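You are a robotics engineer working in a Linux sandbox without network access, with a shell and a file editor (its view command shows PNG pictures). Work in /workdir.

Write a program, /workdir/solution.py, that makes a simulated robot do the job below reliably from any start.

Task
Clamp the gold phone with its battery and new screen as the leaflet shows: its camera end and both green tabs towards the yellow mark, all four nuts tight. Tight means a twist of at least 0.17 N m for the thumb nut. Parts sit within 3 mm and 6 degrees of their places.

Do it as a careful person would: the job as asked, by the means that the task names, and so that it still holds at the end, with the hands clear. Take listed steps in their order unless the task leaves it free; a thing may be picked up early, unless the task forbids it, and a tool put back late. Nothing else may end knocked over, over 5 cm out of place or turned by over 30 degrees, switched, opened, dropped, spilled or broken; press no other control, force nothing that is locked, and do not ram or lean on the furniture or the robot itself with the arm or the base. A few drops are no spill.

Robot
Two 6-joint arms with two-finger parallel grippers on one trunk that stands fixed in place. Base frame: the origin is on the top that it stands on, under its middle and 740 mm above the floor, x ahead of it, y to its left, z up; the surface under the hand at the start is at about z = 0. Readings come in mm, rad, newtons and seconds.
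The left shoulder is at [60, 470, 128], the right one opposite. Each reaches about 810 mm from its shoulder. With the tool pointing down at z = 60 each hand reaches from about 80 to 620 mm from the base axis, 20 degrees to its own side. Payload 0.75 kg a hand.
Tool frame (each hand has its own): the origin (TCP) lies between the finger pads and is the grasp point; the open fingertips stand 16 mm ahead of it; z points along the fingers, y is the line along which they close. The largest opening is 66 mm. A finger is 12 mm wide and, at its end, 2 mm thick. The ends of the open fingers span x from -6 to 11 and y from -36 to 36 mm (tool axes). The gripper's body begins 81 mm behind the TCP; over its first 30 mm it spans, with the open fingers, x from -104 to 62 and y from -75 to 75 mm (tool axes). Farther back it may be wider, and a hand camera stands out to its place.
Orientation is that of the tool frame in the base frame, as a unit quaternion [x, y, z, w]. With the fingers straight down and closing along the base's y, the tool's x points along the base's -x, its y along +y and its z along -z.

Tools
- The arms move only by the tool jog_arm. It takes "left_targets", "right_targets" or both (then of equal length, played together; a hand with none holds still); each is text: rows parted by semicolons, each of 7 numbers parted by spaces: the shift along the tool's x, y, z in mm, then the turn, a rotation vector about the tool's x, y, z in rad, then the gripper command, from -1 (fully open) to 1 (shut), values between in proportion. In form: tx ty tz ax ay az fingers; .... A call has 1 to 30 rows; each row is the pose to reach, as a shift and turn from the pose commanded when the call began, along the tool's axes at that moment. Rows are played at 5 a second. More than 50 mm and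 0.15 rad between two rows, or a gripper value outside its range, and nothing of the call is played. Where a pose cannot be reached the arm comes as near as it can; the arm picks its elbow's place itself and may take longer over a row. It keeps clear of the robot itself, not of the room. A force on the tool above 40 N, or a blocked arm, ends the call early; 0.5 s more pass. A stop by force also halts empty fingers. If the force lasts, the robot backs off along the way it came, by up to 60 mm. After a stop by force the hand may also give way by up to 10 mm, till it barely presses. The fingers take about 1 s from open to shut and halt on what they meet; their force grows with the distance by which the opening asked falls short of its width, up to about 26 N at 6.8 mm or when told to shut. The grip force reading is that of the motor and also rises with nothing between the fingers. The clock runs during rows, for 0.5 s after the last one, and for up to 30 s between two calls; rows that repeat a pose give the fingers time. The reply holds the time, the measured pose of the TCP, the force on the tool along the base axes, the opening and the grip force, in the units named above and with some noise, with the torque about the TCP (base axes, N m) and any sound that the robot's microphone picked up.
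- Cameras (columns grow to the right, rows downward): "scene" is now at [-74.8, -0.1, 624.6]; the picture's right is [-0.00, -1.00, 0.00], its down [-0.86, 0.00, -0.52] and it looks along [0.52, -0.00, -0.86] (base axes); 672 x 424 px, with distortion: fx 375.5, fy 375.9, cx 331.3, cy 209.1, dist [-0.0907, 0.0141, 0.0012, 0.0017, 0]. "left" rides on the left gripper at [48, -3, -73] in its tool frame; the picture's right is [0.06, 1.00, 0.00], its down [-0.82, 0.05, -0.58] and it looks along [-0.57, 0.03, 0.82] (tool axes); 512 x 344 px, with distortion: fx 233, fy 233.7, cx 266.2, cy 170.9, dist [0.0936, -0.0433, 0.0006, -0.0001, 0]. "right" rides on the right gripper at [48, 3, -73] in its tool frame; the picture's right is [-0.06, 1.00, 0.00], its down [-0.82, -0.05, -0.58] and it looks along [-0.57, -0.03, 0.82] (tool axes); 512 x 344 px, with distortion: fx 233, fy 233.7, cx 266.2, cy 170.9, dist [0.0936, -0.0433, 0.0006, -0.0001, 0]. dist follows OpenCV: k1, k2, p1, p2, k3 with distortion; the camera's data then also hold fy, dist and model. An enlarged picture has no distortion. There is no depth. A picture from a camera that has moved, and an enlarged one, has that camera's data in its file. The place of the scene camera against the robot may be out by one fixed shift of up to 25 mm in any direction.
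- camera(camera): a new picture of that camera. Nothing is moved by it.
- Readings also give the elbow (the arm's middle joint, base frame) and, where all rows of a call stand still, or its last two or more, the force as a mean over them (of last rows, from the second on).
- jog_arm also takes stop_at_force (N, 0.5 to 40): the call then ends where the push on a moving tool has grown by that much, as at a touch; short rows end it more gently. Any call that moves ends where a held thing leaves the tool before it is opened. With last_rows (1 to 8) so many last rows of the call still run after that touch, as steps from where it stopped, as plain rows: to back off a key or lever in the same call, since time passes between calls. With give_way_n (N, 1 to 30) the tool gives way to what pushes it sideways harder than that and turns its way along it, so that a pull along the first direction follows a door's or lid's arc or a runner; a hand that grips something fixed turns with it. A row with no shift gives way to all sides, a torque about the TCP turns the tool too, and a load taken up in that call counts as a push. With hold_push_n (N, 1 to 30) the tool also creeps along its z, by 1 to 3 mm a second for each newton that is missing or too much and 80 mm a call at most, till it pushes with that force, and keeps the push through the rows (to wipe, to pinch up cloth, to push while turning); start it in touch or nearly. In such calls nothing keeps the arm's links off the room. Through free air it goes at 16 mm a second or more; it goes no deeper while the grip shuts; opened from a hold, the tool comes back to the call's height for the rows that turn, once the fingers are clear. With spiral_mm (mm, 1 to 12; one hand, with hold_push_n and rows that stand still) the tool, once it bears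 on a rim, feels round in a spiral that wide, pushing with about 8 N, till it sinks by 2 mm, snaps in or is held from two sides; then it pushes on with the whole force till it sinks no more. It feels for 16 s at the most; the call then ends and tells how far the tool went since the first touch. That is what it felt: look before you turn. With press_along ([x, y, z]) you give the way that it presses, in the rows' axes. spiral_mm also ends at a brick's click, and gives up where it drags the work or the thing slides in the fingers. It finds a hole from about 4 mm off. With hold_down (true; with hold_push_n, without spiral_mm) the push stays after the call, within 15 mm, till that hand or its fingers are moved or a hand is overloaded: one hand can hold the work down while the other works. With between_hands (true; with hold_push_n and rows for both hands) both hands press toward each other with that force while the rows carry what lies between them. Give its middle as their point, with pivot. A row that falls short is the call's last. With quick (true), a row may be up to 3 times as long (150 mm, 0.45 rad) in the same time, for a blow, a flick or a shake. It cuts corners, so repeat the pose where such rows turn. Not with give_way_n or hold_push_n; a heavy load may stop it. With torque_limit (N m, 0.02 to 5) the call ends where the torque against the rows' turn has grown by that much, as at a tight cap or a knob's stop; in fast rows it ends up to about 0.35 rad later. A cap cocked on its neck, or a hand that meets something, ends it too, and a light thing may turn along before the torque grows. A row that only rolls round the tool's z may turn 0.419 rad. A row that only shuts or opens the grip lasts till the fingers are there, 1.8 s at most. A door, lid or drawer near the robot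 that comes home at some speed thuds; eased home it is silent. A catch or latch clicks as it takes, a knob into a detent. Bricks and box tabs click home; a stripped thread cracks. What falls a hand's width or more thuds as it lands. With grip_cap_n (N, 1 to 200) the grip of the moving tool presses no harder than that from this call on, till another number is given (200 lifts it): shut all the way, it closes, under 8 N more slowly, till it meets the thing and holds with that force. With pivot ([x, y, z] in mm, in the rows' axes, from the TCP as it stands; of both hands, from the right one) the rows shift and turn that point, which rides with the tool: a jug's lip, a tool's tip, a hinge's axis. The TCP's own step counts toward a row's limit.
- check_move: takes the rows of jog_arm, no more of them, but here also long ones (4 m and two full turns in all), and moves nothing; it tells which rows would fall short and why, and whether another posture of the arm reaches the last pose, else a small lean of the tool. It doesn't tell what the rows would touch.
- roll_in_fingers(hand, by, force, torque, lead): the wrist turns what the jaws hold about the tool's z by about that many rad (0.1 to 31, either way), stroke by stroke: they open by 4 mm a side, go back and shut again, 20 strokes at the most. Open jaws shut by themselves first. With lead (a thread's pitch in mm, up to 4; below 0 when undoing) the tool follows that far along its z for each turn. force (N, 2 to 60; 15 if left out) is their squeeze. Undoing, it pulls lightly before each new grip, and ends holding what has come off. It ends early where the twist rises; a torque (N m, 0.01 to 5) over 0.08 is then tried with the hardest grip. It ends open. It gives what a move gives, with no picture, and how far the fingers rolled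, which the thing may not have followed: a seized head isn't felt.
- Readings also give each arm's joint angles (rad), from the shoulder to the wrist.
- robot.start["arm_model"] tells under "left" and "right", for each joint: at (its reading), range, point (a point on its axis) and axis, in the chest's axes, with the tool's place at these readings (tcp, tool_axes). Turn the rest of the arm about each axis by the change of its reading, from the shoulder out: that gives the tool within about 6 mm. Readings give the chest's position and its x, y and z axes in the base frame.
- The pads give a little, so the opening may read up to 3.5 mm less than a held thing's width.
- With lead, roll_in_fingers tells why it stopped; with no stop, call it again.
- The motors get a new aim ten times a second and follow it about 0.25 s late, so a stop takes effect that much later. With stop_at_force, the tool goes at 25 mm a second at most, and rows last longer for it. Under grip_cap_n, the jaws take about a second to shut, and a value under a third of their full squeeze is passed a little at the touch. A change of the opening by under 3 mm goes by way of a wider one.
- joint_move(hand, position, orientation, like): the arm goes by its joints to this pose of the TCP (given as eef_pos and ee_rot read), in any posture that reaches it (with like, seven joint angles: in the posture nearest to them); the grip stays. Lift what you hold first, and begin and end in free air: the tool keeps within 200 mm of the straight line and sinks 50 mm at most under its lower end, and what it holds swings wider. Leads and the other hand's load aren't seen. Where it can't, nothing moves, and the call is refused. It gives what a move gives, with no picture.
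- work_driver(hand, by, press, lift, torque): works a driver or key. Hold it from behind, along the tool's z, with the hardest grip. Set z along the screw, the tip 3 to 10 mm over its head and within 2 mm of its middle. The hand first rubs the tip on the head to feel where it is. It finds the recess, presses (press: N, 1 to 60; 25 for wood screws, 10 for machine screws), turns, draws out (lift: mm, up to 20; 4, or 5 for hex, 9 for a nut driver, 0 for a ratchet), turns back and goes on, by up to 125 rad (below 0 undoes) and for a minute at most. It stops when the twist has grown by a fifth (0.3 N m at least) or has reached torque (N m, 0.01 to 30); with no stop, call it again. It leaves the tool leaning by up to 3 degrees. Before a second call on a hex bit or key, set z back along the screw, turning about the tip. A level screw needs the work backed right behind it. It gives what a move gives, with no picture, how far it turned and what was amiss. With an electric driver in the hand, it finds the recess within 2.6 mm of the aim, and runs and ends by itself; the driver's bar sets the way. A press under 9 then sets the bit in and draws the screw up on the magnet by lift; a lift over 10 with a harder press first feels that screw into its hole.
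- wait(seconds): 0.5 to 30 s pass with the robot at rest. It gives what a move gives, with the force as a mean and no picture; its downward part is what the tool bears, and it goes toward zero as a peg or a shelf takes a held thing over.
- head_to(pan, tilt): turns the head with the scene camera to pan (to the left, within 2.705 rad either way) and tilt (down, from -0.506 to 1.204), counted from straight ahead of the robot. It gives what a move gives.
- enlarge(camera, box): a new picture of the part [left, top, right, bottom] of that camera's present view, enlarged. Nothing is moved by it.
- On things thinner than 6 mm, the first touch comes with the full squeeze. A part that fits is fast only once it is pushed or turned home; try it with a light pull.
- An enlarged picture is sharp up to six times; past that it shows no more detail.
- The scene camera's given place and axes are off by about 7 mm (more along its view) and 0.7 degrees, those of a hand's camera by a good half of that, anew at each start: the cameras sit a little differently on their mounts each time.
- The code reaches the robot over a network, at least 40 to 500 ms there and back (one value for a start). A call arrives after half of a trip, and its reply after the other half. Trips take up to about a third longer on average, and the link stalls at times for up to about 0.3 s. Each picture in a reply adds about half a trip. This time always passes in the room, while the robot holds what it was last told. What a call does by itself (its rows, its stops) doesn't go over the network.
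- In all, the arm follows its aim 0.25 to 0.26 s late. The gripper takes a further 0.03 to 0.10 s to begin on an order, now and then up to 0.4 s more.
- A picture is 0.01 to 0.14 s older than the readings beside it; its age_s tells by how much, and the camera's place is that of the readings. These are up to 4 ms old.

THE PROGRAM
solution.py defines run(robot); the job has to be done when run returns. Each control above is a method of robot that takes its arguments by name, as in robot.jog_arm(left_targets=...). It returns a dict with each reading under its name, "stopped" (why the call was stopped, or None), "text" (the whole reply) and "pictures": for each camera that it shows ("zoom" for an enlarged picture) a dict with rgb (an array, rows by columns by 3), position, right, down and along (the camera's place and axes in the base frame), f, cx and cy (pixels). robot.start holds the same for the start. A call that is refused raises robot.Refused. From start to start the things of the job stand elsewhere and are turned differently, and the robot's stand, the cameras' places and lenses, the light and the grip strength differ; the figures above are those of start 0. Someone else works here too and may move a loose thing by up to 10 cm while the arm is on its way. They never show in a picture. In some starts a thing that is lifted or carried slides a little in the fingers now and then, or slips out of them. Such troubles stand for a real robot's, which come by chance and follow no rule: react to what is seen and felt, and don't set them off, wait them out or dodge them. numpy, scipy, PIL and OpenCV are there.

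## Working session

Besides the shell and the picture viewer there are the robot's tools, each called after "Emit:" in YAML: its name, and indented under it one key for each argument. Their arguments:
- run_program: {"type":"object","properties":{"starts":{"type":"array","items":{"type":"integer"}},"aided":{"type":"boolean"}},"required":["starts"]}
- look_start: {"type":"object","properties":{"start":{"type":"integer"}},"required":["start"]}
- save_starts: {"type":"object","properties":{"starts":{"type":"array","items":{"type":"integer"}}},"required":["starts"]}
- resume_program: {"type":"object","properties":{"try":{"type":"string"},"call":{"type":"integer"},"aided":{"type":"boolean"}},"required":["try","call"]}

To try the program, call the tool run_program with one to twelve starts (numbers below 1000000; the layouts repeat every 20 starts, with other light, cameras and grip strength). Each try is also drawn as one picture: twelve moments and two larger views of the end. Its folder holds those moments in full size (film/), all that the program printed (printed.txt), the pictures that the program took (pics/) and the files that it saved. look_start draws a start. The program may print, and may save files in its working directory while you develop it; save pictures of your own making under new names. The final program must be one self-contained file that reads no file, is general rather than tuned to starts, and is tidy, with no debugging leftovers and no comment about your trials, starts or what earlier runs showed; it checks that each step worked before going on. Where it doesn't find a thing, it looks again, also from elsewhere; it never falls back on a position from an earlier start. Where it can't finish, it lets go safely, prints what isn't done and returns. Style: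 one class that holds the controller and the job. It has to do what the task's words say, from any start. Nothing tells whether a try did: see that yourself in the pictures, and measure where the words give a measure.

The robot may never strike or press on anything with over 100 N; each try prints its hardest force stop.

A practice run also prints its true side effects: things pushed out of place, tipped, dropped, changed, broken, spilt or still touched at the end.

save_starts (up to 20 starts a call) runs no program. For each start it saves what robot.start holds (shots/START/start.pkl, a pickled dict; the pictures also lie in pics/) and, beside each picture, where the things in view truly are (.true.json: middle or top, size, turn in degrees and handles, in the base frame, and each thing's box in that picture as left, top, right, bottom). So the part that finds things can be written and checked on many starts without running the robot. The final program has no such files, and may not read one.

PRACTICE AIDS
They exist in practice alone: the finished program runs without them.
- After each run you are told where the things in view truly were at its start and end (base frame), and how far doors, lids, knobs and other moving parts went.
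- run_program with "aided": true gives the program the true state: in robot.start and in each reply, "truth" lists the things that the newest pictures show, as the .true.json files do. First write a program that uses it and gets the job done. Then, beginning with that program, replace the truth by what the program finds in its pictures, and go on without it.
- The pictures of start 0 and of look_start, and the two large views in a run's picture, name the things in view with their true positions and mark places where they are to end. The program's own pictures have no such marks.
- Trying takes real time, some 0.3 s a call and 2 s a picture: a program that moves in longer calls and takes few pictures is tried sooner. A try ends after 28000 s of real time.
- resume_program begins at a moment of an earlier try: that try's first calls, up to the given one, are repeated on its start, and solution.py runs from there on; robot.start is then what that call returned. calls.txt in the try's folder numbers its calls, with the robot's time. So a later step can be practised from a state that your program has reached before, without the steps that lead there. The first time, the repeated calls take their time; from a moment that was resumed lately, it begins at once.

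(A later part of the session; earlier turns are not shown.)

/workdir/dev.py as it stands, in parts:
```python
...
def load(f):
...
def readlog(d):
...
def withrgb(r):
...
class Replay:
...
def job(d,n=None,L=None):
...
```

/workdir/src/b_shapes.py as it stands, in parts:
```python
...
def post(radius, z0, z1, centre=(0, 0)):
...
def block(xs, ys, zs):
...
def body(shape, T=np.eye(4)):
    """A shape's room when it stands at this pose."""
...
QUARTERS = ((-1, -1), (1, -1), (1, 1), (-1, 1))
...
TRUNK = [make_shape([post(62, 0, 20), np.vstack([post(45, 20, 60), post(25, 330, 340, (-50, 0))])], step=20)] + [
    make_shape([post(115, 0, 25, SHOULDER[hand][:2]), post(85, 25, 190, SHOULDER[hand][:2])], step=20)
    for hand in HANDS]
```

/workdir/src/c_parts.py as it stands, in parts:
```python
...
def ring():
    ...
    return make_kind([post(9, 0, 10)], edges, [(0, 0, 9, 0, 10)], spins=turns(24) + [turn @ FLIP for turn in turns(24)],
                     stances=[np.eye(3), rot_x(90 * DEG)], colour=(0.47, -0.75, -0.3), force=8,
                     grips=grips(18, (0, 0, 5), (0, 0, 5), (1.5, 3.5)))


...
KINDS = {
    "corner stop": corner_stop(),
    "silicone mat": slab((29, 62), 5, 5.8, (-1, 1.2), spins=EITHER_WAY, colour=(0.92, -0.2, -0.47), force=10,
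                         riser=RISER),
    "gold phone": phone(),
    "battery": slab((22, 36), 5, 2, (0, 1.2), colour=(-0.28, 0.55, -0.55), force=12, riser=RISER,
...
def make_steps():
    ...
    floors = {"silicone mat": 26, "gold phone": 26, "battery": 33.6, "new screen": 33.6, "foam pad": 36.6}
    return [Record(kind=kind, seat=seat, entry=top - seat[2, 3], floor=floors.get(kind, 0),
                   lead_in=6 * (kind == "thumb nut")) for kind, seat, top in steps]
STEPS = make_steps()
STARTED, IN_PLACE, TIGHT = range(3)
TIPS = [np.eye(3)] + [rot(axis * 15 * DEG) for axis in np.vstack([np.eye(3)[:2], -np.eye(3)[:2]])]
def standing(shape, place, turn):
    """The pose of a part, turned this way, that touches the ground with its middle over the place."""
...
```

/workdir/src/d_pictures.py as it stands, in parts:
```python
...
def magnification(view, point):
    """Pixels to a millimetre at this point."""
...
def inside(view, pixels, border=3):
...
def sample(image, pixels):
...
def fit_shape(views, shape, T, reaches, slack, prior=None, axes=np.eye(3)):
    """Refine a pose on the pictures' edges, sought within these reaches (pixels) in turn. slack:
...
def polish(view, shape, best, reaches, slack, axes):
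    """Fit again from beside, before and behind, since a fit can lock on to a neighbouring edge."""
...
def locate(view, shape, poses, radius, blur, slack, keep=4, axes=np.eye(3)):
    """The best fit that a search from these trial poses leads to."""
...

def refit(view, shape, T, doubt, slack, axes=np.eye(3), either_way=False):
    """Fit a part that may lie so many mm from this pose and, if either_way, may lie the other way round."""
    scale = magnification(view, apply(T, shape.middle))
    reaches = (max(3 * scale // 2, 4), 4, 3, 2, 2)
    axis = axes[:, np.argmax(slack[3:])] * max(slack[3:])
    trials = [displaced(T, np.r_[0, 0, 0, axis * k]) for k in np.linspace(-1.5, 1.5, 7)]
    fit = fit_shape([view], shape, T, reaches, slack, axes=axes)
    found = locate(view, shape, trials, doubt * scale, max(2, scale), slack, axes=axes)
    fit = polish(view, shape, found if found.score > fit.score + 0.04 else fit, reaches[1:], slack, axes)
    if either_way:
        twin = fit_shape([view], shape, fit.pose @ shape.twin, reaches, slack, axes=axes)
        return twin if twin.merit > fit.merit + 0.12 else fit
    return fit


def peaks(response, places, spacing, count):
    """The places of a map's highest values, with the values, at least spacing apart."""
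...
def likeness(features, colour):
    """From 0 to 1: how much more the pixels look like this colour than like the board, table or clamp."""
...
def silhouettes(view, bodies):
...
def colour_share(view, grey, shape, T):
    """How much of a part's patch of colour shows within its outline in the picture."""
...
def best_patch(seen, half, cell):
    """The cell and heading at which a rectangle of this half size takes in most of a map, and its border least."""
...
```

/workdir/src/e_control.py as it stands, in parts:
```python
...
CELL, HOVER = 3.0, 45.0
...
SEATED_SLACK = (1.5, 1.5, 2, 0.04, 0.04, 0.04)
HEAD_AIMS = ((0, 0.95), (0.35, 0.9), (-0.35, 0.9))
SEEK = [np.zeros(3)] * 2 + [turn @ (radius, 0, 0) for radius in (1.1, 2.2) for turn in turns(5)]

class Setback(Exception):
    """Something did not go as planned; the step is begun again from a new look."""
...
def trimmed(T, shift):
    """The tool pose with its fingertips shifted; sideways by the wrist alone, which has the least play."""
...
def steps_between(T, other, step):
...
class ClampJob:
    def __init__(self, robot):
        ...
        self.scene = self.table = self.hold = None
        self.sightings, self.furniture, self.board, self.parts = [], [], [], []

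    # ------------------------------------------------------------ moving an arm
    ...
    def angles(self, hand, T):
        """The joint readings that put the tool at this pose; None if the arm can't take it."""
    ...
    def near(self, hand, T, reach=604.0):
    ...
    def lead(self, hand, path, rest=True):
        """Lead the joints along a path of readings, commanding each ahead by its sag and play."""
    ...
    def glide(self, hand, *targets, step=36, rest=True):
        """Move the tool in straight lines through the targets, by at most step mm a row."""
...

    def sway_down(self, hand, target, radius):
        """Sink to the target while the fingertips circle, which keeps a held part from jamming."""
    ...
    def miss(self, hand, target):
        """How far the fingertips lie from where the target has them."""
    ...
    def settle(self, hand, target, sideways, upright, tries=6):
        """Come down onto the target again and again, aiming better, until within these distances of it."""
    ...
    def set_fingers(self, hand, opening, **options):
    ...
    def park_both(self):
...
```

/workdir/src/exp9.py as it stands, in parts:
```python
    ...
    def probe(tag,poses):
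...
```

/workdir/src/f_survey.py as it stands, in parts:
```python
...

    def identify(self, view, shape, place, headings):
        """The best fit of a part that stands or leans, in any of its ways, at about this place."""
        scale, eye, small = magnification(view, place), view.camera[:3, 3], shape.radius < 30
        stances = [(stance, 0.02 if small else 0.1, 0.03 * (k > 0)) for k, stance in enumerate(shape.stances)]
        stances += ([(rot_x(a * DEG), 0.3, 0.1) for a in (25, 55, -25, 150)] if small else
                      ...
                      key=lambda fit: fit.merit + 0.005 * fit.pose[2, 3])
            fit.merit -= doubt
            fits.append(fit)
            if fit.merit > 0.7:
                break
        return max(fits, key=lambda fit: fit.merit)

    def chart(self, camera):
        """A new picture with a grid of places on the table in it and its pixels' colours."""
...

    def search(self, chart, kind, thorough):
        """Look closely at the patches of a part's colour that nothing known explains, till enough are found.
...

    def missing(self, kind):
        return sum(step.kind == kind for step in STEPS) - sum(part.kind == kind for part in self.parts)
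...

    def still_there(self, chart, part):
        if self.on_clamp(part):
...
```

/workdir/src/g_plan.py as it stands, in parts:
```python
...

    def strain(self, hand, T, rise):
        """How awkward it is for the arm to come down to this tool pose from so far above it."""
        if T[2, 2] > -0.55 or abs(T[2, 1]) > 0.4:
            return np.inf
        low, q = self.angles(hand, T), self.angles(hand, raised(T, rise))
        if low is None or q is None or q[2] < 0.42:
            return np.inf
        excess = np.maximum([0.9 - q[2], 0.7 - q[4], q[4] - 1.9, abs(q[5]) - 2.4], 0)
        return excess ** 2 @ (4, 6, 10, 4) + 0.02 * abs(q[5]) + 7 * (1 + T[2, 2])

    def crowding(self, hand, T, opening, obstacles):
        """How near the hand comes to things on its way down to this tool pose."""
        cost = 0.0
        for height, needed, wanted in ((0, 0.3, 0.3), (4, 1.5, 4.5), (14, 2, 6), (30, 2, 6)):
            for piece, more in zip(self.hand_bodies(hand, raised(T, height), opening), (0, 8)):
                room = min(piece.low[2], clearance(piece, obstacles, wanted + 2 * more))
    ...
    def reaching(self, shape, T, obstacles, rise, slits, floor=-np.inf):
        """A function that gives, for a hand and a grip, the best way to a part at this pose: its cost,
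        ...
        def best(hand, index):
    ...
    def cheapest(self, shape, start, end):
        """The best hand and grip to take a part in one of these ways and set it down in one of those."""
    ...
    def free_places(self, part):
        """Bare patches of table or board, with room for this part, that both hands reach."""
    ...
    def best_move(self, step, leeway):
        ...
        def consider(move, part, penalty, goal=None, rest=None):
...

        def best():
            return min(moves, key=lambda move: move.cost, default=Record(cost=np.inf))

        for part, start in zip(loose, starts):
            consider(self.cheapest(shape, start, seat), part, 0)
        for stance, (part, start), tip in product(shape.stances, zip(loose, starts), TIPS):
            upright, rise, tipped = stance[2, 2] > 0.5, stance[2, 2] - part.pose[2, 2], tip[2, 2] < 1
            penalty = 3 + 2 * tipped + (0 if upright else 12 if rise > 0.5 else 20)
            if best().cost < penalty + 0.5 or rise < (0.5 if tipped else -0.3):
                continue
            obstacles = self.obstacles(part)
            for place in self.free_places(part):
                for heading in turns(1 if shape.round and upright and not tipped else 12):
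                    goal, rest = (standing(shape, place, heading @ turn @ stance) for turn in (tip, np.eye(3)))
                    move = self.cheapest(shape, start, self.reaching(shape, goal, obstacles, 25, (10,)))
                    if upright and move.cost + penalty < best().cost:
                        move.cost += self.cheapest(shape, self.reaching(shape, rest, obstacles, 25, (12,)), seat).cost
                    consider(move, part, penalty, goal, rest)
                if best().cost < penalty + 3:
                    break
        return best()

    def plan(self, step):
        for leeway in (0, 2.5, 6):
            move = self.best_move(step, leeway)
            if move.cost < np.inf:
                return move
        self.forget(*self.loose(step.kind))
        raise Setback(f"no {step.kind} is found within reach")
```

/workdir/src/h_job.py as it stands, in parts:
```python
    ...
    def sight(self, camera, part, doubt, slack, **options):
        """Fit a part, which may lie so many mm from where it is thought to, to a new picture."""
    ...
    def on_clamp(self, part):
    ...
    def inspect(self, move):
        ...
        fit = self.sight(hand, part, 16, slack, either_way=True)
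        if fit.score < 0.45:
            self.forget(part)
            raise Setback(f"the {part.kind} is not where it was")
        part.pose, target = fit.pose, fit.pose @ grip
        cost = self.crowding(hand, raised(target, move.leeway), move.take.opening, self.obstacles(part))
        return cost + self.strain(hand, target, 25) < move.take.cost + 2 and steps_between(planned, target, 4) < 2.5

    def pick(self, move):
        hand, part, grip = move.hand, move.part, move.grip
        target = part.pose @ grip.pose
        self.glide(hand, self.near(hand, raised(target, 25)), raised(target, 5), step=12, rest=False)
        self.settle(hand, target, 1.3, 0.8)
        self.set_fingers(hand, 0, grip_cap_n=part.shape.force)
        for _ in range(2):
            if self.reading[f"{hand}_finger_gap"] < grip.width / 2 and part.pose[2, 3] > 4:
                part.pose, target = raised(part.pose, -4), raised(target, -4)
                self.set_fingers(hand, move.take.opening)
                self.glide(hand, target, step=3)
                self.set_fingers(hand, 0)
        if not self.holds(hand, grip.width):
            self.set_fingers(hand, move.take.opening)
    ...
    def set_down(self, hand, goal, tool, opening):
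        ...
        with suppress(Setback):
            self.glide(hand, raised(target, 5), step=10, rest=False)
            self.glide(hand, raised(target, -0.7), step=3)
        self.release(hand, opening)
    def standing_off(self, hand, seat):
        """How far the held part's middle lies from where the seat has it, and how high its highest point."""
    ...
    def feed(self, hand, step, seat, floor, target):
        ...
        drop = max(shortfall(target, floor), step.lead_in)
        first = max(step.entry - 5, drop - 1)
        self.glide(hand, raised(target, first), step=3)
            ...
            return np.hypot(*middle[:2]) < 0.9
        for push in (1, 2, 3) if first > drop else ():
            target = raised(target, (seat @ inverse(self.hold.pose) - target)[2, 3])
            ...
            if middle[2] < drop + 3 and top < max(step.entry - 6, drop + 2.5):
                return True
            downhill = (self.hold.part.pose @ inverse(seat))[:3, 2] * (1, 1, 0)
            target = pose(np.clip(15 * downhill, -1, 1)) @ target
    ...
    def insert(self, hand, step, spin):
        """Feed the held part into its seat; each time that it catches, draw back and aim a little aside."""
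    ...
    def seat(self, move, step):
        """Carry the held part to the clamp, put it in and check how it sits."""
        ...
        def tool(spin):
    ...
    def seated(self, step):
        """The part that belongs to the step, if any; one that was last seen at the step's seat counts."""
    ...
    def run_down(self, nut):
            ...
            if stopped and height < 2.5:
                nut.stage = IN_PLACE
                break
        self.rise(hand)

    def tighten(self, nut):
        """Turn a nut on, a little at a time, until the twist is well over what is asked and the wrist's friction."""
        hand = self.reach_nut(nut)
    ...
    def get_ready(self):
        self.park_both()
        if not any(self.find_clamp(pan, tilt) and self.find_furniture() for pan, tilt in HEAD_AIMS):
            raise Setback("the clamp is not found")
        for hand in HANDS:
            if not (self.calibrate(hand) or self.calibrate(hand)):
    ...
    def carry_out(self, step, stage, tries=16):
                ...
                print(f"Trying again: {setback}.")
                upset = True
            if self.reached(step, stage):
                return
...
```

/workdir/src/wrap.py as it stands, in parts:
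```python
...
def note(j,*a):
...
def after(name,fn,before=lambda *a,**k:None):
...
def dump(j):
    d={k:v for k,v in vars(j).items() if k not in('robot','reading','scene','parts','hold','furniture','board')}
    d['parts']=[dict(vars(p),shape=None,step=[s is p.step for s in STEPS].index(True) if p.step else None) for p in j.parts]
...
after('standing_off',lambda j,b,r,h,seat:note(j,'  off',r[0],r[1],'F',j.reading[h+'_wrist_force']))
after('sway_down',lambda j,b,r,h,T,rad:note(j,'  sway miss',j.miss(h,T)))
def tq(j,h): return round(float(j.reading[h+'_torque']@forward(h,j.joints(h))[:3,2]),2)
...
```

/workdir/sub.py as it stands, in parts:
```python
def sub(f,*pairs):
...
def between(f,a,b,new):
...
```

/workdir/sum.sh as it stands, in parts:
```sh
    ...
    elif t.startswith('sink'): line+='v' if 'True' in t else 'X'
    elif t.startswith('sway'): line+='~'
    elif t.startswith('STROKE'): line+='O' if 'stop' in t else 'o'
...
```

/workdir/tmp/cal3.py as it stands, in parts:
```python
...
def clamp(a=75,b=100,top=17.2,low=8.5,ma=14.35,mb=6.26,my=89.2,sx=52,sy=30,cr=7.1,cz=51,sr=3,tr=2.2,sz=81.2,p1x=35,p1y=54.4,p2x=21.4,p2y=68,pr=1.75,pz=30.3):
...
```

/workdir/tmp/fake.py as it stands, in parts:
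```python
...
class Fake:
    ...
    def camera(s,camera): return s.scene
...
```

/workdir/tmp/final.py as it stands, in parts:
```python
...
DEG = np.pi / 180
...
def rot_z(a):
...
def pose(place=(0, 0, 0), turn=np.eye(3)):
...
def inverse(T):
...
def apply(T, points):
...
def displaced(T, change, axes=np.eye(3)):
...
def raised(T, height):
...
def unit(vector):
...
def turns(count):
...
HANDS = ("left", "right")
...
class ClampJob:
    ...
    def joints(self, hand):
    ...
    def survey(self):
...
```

```bash
cd /workdir && cat > tmp/resurvey.py <<'E'
from dev import *
def resurvey(d,n,lost,quiet=False):
    R=Replay(d); j=job(d,n,R.L); j.robot=R; R.n=n; j.hold=None; j.parked=set()
    for h in HANDS: j.command[h]=j.joints(h)
    j.forget(min((p for p in j.parts if not p.step),key=lambda p:np.linalg.norm(apply(inverse(j.origin),p.pose[:3,3])-lost)))
    def call(name,**k):
        if name in('jog_arm','joint_move'): return dict(stopped=None)
        while R.L[R.n+1][0]!=name: R.n+=1
        R.n+=1; j.reading=[r for _,_,r in R.L[:R.n+1] if 'left_eef_pos' in r][-1]; return withrgb(R.L[R.n][2])
    j.call=call; j.travel=lambda *a,**k:None; j.park_both=lambda:None
    look=j.look
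    def look2(c,*a,**k):
        m=R.n+1
        while R.L[m][0] not in('camera','enlarge'): m+=1
        j.reading=[r for _,_,r in R.L[:m+1] if 'left_eef_pos' in r][-1]; return look(c,*a,**k)
    j.look=look2; ident=j.identify
    def identify(view,shape,place,headings):
        f=ident(view,shape,place,headings); print('  ',R.n,R.L[R.n][1]['camera'],apply(inverse(j.origin),apply(f.pose,shape.middle)).round(),'up',f.pose[2,2].round(2),'merit',round(f.merit,2),'n',round(f.count)); return f
    j.identify=identify; j.survey(); return j
if __name__=='__main__':
    for d,n,lost in (('runs/021_start11',530,(448,69,20)),('runs/021_start11',547,(320,60,60)),('runs/023_start3',309,(395,-337,8))):
        print(d,n); resurvey(d,n,lost)
E
python3 -m tmp.resurvey; grep "PLAN 16" runs/021_start11/dev.txt | cut -c20-120 | head -12
```

```text
runs/021_start11 530
   534 scene [367. 138.  31.] up -0.01 merit 0.22 n 18
   535 scene [ 73. -65.   7.] up 1.0 merit 0.93 n 65
   536 scene [365. 134.  31.] up 0.0 merit 0.32 n 17
   537 scene [365. 134.  31.] up 0.0 merit 0.33 n 17
   538 scene [219. 324.  12.] up 0.45 merit 0.24 n 17
   541 left [447.  -3.  29.] up 0.93 merit 0.47 n 7
   542 left [325.  38.  79.] up 0.47 merit 0.48 n 28
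   543 left [320.  82.  70.] up -1.0 merit 0.27 n 23
   544 left [449.  69.  27.] up 1.0 merit 0.48 n 8
   545 left [373. 128.  31.] up -0.0 merit 0.21 n 10
runs/021_start11 547
   551 scene [367. 138.  31.] up -0.01 merit 0.21 n 18
   552 scene [ 73. -65.   7.] up 1.0 merit 0.93 n 65
   553 scene [365. 134.  31.] up 0.0 merit 0.32 n 17
   554 scene [364. 134.  31.] up 0.0 merit 0.32 n 17
   555 scene [217. 335.  15.] up 0.43 merit 0.23 n 17
   558 left [447.  -2.  32.] up -0.83 merit 0.65 n 10
runs/023_start3 309
   314 scene [433. -32.  20.] up -0.01 merit 0.35 n 25
   315 scene [312.  90.  31.] up -0.0 merit 0.27 n 23
   316 scene [312.  90.  31.] up -0.0 merit 0.24 n 22
   317 scene [430. -34.  17.] up 0.97 merit 0.32 n 26
   318 scene [431. -35.  17.] up 0.91 merit 0.32 n 27
   321 left [411. -80.  17.] up 0.95 merit 0.21 n 19
   322 left [319.  94.  31.] up -0.0 merit 0.3 n 7
   323 left [408. -75.  15.] up 1.0 merit 0.21 n 11
   324 left [425. -74.  20.] up 0.0 merit 0.19 n 18
   325 left [ 457. -588.   11.] up -0.93 merit 0.27 n 19
   328 left [ 392. -207.   20.] up -0.0 merit 0.28 n 18
   329 left [ 405. -228.   19.] up -0.9 merit 0.26 n 18
   330 left [319. 102.  30.] up 0.66 merit 0.61 n 18
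LAN 16 thumb nut left cost 2.47 at [371. 125.  26.] tilt 55 lean 25 30 seat
LAN 16 thumb nut left cost 0.06 at [449.  69.  20.] tilt 0 lean 0 0 seat
LAN 16 thumb nut right cost 17.9 at [445.   1.  38.] tilt 146 lean 12 135 [134. -46.  12.]
LAN 16 thumb nut right cost 1.64 at [447.  -5.  20.] tilt 8 lean 24 30 seat
LAN 16 thumb nut right cost 2.07 at [325.  44.  76.] tilt 62 lean 32 30 seat
LAN 16 thumb nut right cost 1.66 at [447.  -4.  21.] tilt 9 lean 23 30 seat
LAN 16 thumb nut right cost 1.56 at [447.  -5.  21.] tilt 9 lean 23 30 seat
LAN 16 thumb nut right cost 2.06 at [325.  44.  78.] tilt 62 lean 32 30 seat
LAN 16 thumb nut left cost 0.19 at [449.  68.  20.] tilt 0 lean 0 0 seat
LAN 16 thumb nut right cost 0.21 at [ 388. -204.    8.] tilt 0 lean 0 0 seat
```

```bash
cd /workdir && cat > tmp/x.py <<'E'
from dev import *
import re,collections
P=pickle.load(open('runs/022_start0/probe.pkl','rb')); rows=collections.defaultdict(list)
for tag,poses,t in P:
    m=re.search(r"row (\d+): the arm would meet the robot's body; short by ([\d.]+)",t)
    if not m or m[1]=='1': rows[tag[:4]].append('      -     '); continue
    k=int(m[1])-1; T=poses[k].copy(); T[:3,3]+=unit(poses[0][:3,3]-T[:3,3])*float(m[2])
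    pts=apply(T,PALM.points)-SHOULDER['left']*(1,1,0); r=np.hypot(*pts[:,:2].T); i=r.argmin()
    rows[tag[:4]].append(f'{320-8*k+float(m[2]):3.0f}:{r[i]:3.0f}@{pts[i,2]:3.0f} ')
for k,v in rows.items(): print(k[2:],*v)
L=readlog('runs/021_start17')
for n in (170,171,197):
    r=L[n][2]; T=pose(r['left_eef_pos'],Rotation.from_quat(r['left_ee_rot']).as_matrix()); pts=apply(T,PALM.points)-SHOULDER['left']*(1,1,0); r=np.hypot(*pts[:,:2].T); i=r.argmin(); print(r[i],pts[i,2],PALM.points[i])
E
python3 -m tmp.x
```

```text
(25, -30) 212: 64@205  205: 41@196  230: 79@203  237: 73@196  274:120@ 80  238: 74@196  231: 80@203  214: 50@196 
(25, -15) 188: 92@237  182: 68@233  209:108@113  192: 78@233        -      185: 71@233  209:108@113  192: 78@233 
(25, 0) 139: 73@125  169: 95@136  176:101@136  176:102@150        -      168: 96@150  176:101@136  177:102@136 
(25, 15) 124: 76@101  153:100@115  162:108@114  161:110@128        -      152:102@128  162:108@114  162:108@115 
(25, 30) 122: 95@111  143:114@127  154:125@125  147:123@124        -      138:114@124  154:125@125  150:121@127 
(70, -30) 153:  5@250  185: 21@241  191: 40@248  192: 28@241  217: 63@125  185: 21@241  191: 40@248  193: 29@241 
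(70, -15) 131: 35@282  160: 46@278  175: 74@158  171: 57@278        -      162: 48@278  175: 74@158  170: 56@278 
(70, 0) 127: 61@170  150: 77@181  164: 89@181  158: 88@195        -      148: 80@181  164: 89@181  159: 85@181 
(70, 15) 127: 79@146  145: 92@160  157:103@159  150:101@173        -      141: 93@159  157:103@159  153:100@160 
(70, 30) 130:103@156  145:116@172  156:127@170  148:124@187        -      139:115@169  155:126@170  152:123@172 
93.86366534469788 158.84767477354225 [ -30.   75. -111.]
93.17043180497718 158.44767477354225 [ -30.   75. -111.]
87.3134197657243 135.4716149643986 [-30.  75. -72.]
```

```bash
cd /workdir
cat > tmp/e.py <<'E'
import sys; sys.path.insert(0,'/workdir')
from sub import *
sub('b_shapes.py','post(85, 25, 190','post(70, 25, 190')
sub('c_parts.py','colour=(0.47, -0.75, -0.3), force=8,','colour=(0.47, -0.75, -0.3), force=20,',
'floor=floors.get(kind, 0),','floor=floors.get(kind, seat[2, 3] + 0.5),')
between('d_pictures.py','def refit(','def peaks','''def refit(view, shape, T, doubt, slack, axes=np.eye(3), either_way=False):
    """Fit a part that may lie so many mm from this pose and, if either_way, may lie the other way round."""
    scale = magnification(view, apply(T, shape.middle))
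    reaches = (max(3 * scale // 2, 4), 4, 3, 2, 2)
    axis = axes[:, np.argmax(slack[3:])] * max(slack[3:])
    trials = [displaced(T, np.r_[0, 0, 0, axis * k]) for k in np.linspace(-1.5, 1.5, 7)]
    fit = fit_shape([view], shape, T, reaches, slack, axes=axes)
    found = locate(view, shape, trials, doubt * scale, max(2, scale), slack, axes=axes)
    fit = polish(view, shape, found if found.score > fit.score + 0.04 else fit, reaches[1:], slack, axes)
    if either_way and fit.merit < 0.9:
        twin = refit(view, shape, fit.pose @ shape.twin, 4, slack, axes)
        return twin if twin.merit > fit.merit + (0.04 if shape.round else 0.12) else fit
    return fit


''')
sub('e_control.py','''SEEK = [np.zeros(3)] * 2 + [turn @ (radius, 0, 0) for radius in (1.1, 2.2) for turn in turns(5)]''',
'''SEEK = [np.zeros(3)] * 3 + [turn @ (1.3, 0, 0) for turn in turns(4)] + [np.zeros(3)] * 3''',
'''        self.sightings, self.furniture, self.board, self.parts = [], [], [], []
''','''        self.sightings, self.furniture, self.board = [], [], []
        self.parts, self.ruled_out, self.failed_poses = [], [], []
''')
between('e_control.py','    def sway_down','    def miss','''    def sway_down(self, hand, target, *radii):
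        """Sink to the target with the fingertips circling, once at each radius, so that a held part finds its way."""
        rows = [(height, radii[0]) for height in np.arange(self.miss(hand, target)[2], 0, -1.2)]
        rows += [(0, radius) for radius in radii for _ in range(6)] + [(0, 0)]
        poses = [trimmed(raised(target, height), self.trim + rot_z(row)[:, 0] * radius)
                 for row, (height, radius) in enumerate(rows)]
        self.lead(hand, [self.angles(hand, self.near(hand, T)) for T in poses])

''')
sub('f_survey.py','''    def identify(self, view, shape, place, headings):
        """The best fit of a part that stands or leans, in any of its ways, at about this place."""
        scale, eye, small = magnification(view, place), view.camera[:3, 3], shape.radius < 30
''','''    def identify(self, camera, shape, place, along=None):
        """The best fit to a close look of a part that stands or leans, in any of its ways, at about this place
        and, if known, along this heading. Also that look."""
        reach, small = shape.radius + 16, shape.radius < 30
        view = self.look(camera, place + block((-reach, reach), (-reach, reach), (-15, 15)))
        scale, eye = magnification(view, place), view.camera[:3, 3]
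        headings = [a for a in np.arange(0, 360, 10 if small else 4) * DEG
                    if along is None or abs(np.sin(a - along)) < 0.3]
''','''            fit.merit -= doubt
''','''            fit.merit = (fit.merit - doubt) * min(fit.count / 25, 1)
''','''        return max(fits, key=lambda fit: fit.merit)

    def chart''','''        return max(fits, key=lambda fit: fit.merit), view

    def chart''')
between('f_survey.py','    def search(','    def still_there','''    def note_part(self, kind, T):
        self.parts.append(Record(kind=kind, shape=KINDS[kind], pose=T, step=None, stage=None, mishaps=0))

    def search(self, chart, kind, thorough):
        """Look closely at the patches of a part's colour that nothing known explains, till enough are found.
        A thorough search takes in the top of what is already in the clamp."""
        shape, doubtful = KINDS[kind], []
        alike, untried = likeness(chart.features, shape.colour), self.table & inside(chart.view, chart.pixels)
        while self.missing(kind) and len(doubtful) < 7:
            known = [body(part.shape, part.pose) for part in self.parts
                     if not (thorough and part.step and part.kind != kind)]
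            free = 1 - cv2.dilate(silhouettes(chart.view, self.furniture + known), np.ones((3, 3)))
            cell, heading = best_patch(sample(alike * free, chart.pixels) * untried, shape.patch, CELL)
            place = chart.places[cell]
            fit, close = self.identify(chart.camera, shape, place, heading if max(shape.patch) > 30 else None)
            despite_glare = shape.round and fit.merit > 0.75
            coloured = despite_glare or 0.12 < colour_share(close, chart.grey, shape, fit.pose) < 1.3
            fit.merit *= coloured and not self.taken(chart.view, shape, fit)
            if fit.merit > 0.58:
                self.note_part(kind, fit.pose)
            else:
                untried &= np.linalg.norm(chart.places - place, axis=-1) > min(shape.patch) + 6
                doubtful.append(fit)
        for fit in sorted(doubtful, key=lambda fit: -fit.merit):
            if self.missing(kind) and fit.merit > 0.45 and not self.taken(chart.view, shape, fit):
                self.note_part(kind, fit.pose)

    def search_seat(self, chart):
        """A part that slipped over its pins or studs may have slid down them."""
        step = next(step for step in STEPS if not self.seated(step))
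        part = Record(shape=KINDS[step.kind], pose=raised(step.seat, step.lead_in))
        if self.missing(step.kind) and not part.shape.riser:
            fit = self.sight(chart.camera, part, 4, SEATED_SLACK)
            if fit.score > 0.6 and colour_share(chart.view, chart.grey, part.shape, fit.pose) > 0.12:
                self.note_part(step.kind, fit.pose)

    def missing(self, kind):
        return sum(step.kind == kind for step in STEPS) - sum(part.kind == kind for part in self.parts)

    def taken(self, view, shape, fit):
        """Whether a known part accounts for what was seen in that direction, or a poor fit there was ruled out."""
        eye = view.camera[:3, 3]
        way = unit(apply(fit.pose, shape.middle) - eye)
        return any(np.linalg.norm(np.cross(apply(part.pose, part.shape.middle) - eye, way))
                   < (12 if part.shape is shape else 0 if part.step else 6)
                   for part in self.parts + (self.ruled_out if fit.merit < 0.75 else []))

    def find_missing(self, chart, thorough):
        if len(self.parts) < len(STEPS):
            self.search_seat(chart)
        for kind in sorted(KINDS, key=lambda kind: -max(KINDS[kind].patch)):
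            self.search(chart, kind, thorough)
        return len(self.parts) == len(STEPS)

''')
sub('f_survey.py','''        self.park_both()
        for pan, tilt in HEAD_AIMS[::-1]:
''','''        self.park_both()
        self.ruled_out = []
        for pan, tilt in HEAD_AIMS[::-1]:
''')
between('g_plan.py','    def strain','    def crowding','''    def strain(self, hand, T, rise):
        """How awkward it is for the arm to come down to this tool pose from so far above it: by its joints,
        its nearness to its own shoulder, its lean, and how often things went wrong in that pose."""
        if T[2, 2] > -0.55 or abs(T[2, 1]) > 0.4:
            return np.inf
        low, q = self.angles(hand, T), self.angles(hand, raised(T, rise))
        if low is None or q is None or q[2] < 0.42:
            return np.inf
        apart = np.hypot(*(apply(T, (0, 0, -50)) - apply(self.origin, SHOULDER[hand]))[:2])
        excess = np.maximum([1 - q[2], 0.7 - q[4], q[4] - 1.9, abs(q[5]) - 2.4, 190 - apart], 0)
        failures = sum(side == hand and np.hypot(*(T - other)[:2, 3]) < 12 and (T * other)[:3, :3].sum() > 2.97
                       for side, other in self.failed_poses)
        return excess ** 2 @ (9, 6, 10, 4, 0.01) + 0.02 * abs(q[5]) + 7 * (1 + T[2, 2]) + 5 * failures

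''')
between('g_plan.py','        def best():','    def plan','''        def best():
            return min(moves, key=lambda move: move.cost, default=Record(cost=np.inf))

        def stage(part, start, penalty, goal, rest):
            obstacles = self.obstacles(part)
            move = self.cheapest(shape, start, self.reaching(shape, goal, obstacles, 25, (10,)))
            if rest[2, 2] > 0.5 and move.cost + penalty < best().cost:
                move.cost += self.cheapest(shape, self.reaching(shape, rest, obstacles, 25, (12,)), seat).cost
            consider(move, part, penalty, goal, rest)

        for part, start in zip(loose, starts):
            consider(self.cheapest(shape, start, seat), part, 0)
            for u, v in QUARTERS if shape.riser and best().cost > 3 and not self.on_clamp(part) else ():
                nudged = part.pose @ pose((7 * u, 20 * v, 0))
                stage(part, start, 2, nudged, nudged)
        for stance, (part, start), tip in product(shape.stances, zip(loose, starts), TIPS):
            upright, rise, tipped = stance[2, 2] > 0.5, stance[2, 2] - part.pose[2, 2], tip[2, 2] < 1
            penalty = 3 + 2 * tipped + (0 if upright else 12 if rise > 0.5 else 20)
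            if best().cost < penalty + 0.5 or rise < (0.5 if tipped else -0.3):
                continue
            for place in self.free_places(part):
                for heading in turns(1 if shape.round and upright and not tipped else 12):
                    poses = (standing(shape, place, heading @ turn @ stance) for turn in (tip, np.eye(3)))
                    stage(part, start, penalty, *poses)
                if best().cost < penalty + 3:
                    break
        return best()

''')
between('h_job.py','        if fit.score < 0.45:\n            self.forget(part)\n            raise Setback(f"the {part.kind} is not where','        self.set_fingers(hand, 0, grip_cap_n=part','''        if fit.score < 0.45:
            self.forget(part)
            fit, view = self.identify(hand, part.shape, apply(part.pose, part.shape.middle))
            if fit.merit < 0.58 or part.shape.riser or self.taken(view, part.shape, fit):
                self.ruled_out.append(part)
                raise Setback(f"the {part.kind} is not where it was")
            self.note_part(part.kind, fit.pose)
            return False
        part.pose, target = fit.pose, fit.pose @ grip
        cost = self.crowding(hand, raised(target, move.leeway + 1), move.take.opening, self.obstacles(part))
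        return cost + self.strain(hand, target, 25) < move.take.cost + 2 and steps_between(planned, target, 4) < 2.5

    def pick(self, move):
        hand, part, grip = move.hand, move.part, move.grip
        target = part.pose @ grip.pose
        self.glide(hand, self.near(hand, raised(target, 25)), raised(target, 5), step=12, rest=False)
        self.settle(hand, target, 1.3, 0.8)
        if np.linalg.norm(self.miss(hand, target)) > move.leeway + 5:
            raise Setback(f"the hand does not get to the {part.kind}")
''')
sub('h_job.py','''            self.glide(hand, raised(target, 5), step=10, rest=False)
            self.glide(hand, raised(target, -0.7), step=3)''','''            self.glide(hand, self.near(hand, raised(target, 25)), raised(target, 5), step=10, rest=False)
            self.glide(hand, raised(target, -0.7), step=3)''')
between('h_job.py','        first = max(step.entry - 5','        for push in','''        first, enters = max(step.entry - 5, drop - 1), drop < step.entry - 2
        self.glide(hand, raised(target, first), step=3)
        if enters and self.miss(hand, target)[2] > first + 2:
            self.sway_down(hand, raised(target, first - 2), 1.3, 2.2, 1.0)
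        middle, top = self.standing_off(hand, seat)
        if top > first + 2.8 or np.hypot(*middle[:2]) > (2.8 if enters else 1):
            return False
''')
sub('h_job.py','''                return True
            downhill''','''                return np.hypot(*middle[:2]) < 2.8
            downhill''',
'''                nut.stage = IN_PLACE
                break
        self.rise(hand)
''','''                nut.stage = IN_PLACE
                break
        else:
            nut.step, nut.pose = None, self.sight(hand, nut, 6, SEATED_SLACK, either_way=True).pose
        self.rise(hand)
''','''                upset = True
''','''                self.failed_poses += [(hand, self.tool(hand)) for hand in HANDS if hand not in self.parked]
                upset = True
''')
sub('wrap.py',"after('sway_down',lambda j,b,r,h,T,rad:note(j,'  sway miss',j.miss(h,T)))","after('sway_down',lambda j,b,r,h,T,*rad:note(j,'  wiggle' if len(rad)>1 else '  sway miss',j.miss(h,T)))\nafter('identify',lambda j,b,r,c,sh,*a:note(j,'  ident',c,[k for k in KINDS if KINDS[k] is sh][0],apply(inverse(j.origin),apply(r[0].pose,sh.middle)).round(),'up',r[0].pose[2,2],'merit',r[0].merit))",
"'parts','hold','furniture','board')}","'parts','hold','furniture','board','ruled_out')}")
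E
python3 tmp/e.py && sed -i "s/    elif t.startswith('sway'): line+='~'/    elif t.startswith('sway'): line+='~'\n    elif t.startswith('wiggle'): line+='w'/" sum.sh && sed -n '/def feed/,/def insert/p' src/h_job.py
```

```text
    def feed(self, hand, step, seat, floor, target):
        """Lower the held part, which is over its seat, as far as the fingers can follow; False if it catches."""
        drop = max(shortfall(target, floor), step.lead_in)
        first, enters = max(step.entry - 5, drop - 1), drop < step.entry - 2
        self.glide(hand, raised(target, first), step=3)
        if enters and self.miss(hand, target)[2] > first + 2:
            self.sway_down(hand, raised(target, first - 2), 1.3, 2.2, 1.0)
        middle, top = self.standing_off(hand, seat)
        if top > first + 2.8 or np.hypot(*middle[:2]) > (2.8 if enters else 1):
            return False
        for push in (1, 2, 3) if first > drop else ():
            target = raised(target, (seat @ inverse(self.hold.pose) - target)[2, 3])
            drop = max(shortfall(target, floor), step.lead_in)
            self.sway_down(hand, raised(target, drop - push), 1.3 if self.hold.part.shape.radius > 30 else 0.7)
            middle, top = self.standing_off(hand, seat)
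            if middle[2] < drop + 3 and top < max(step.entry - 6, drop + 2.5):
                return np.hypot(*middle[:2]) < 2.8
            downhill = (self.hold.part.pose @ inverse(seat))[:3, 2] * (1, 1, 0)
            target = pose(np.clip(15 * downhill, -1, 1)) @ target
        return first <= drop

    def insert(self, hand, step, spin):
```

```bash
cd /workdir && ls && wc -l src/*.py && cat build.sh
```

```text
build.sh
dev.py
exp_head.py
mont.py
pics
runs
shots
solution.py
src
start0
sub.py
sum.sh
tmp
vis0.py
   163 src/a_core.py
   166 src/b_shapes.py
   153 src/c_parts.py
   279 src/d_pictures.py
   348 src/e_control.py
    20 src/exp1.py
    38 src/exp10.py
    20 src/exp2.py
    15 src/exp3.py
    11 src/exp4.py
    30 src/exp5.py
    41 src/exp6.py
     1 src/exp7.py
     9 src/exp8.py
    17 src/exp9.py
   136 src/f_survey.py
   122 src/g_plan.py
   356 src/h_job.py
     1 src/keys.py
    79 src/wrap.py
  2005 total
#!/bin/bash
cd /workdir; cat src/[a-h]_*.py > tmp/final.py
if [ $# = 0 ]; then cp tmp/final.py solution.py; else cat tmp/final.py src/wrap.py "$@" > solution.py; fi
python3 -c "compile(open('solution.py').read(),'solution.py','exec')"
```

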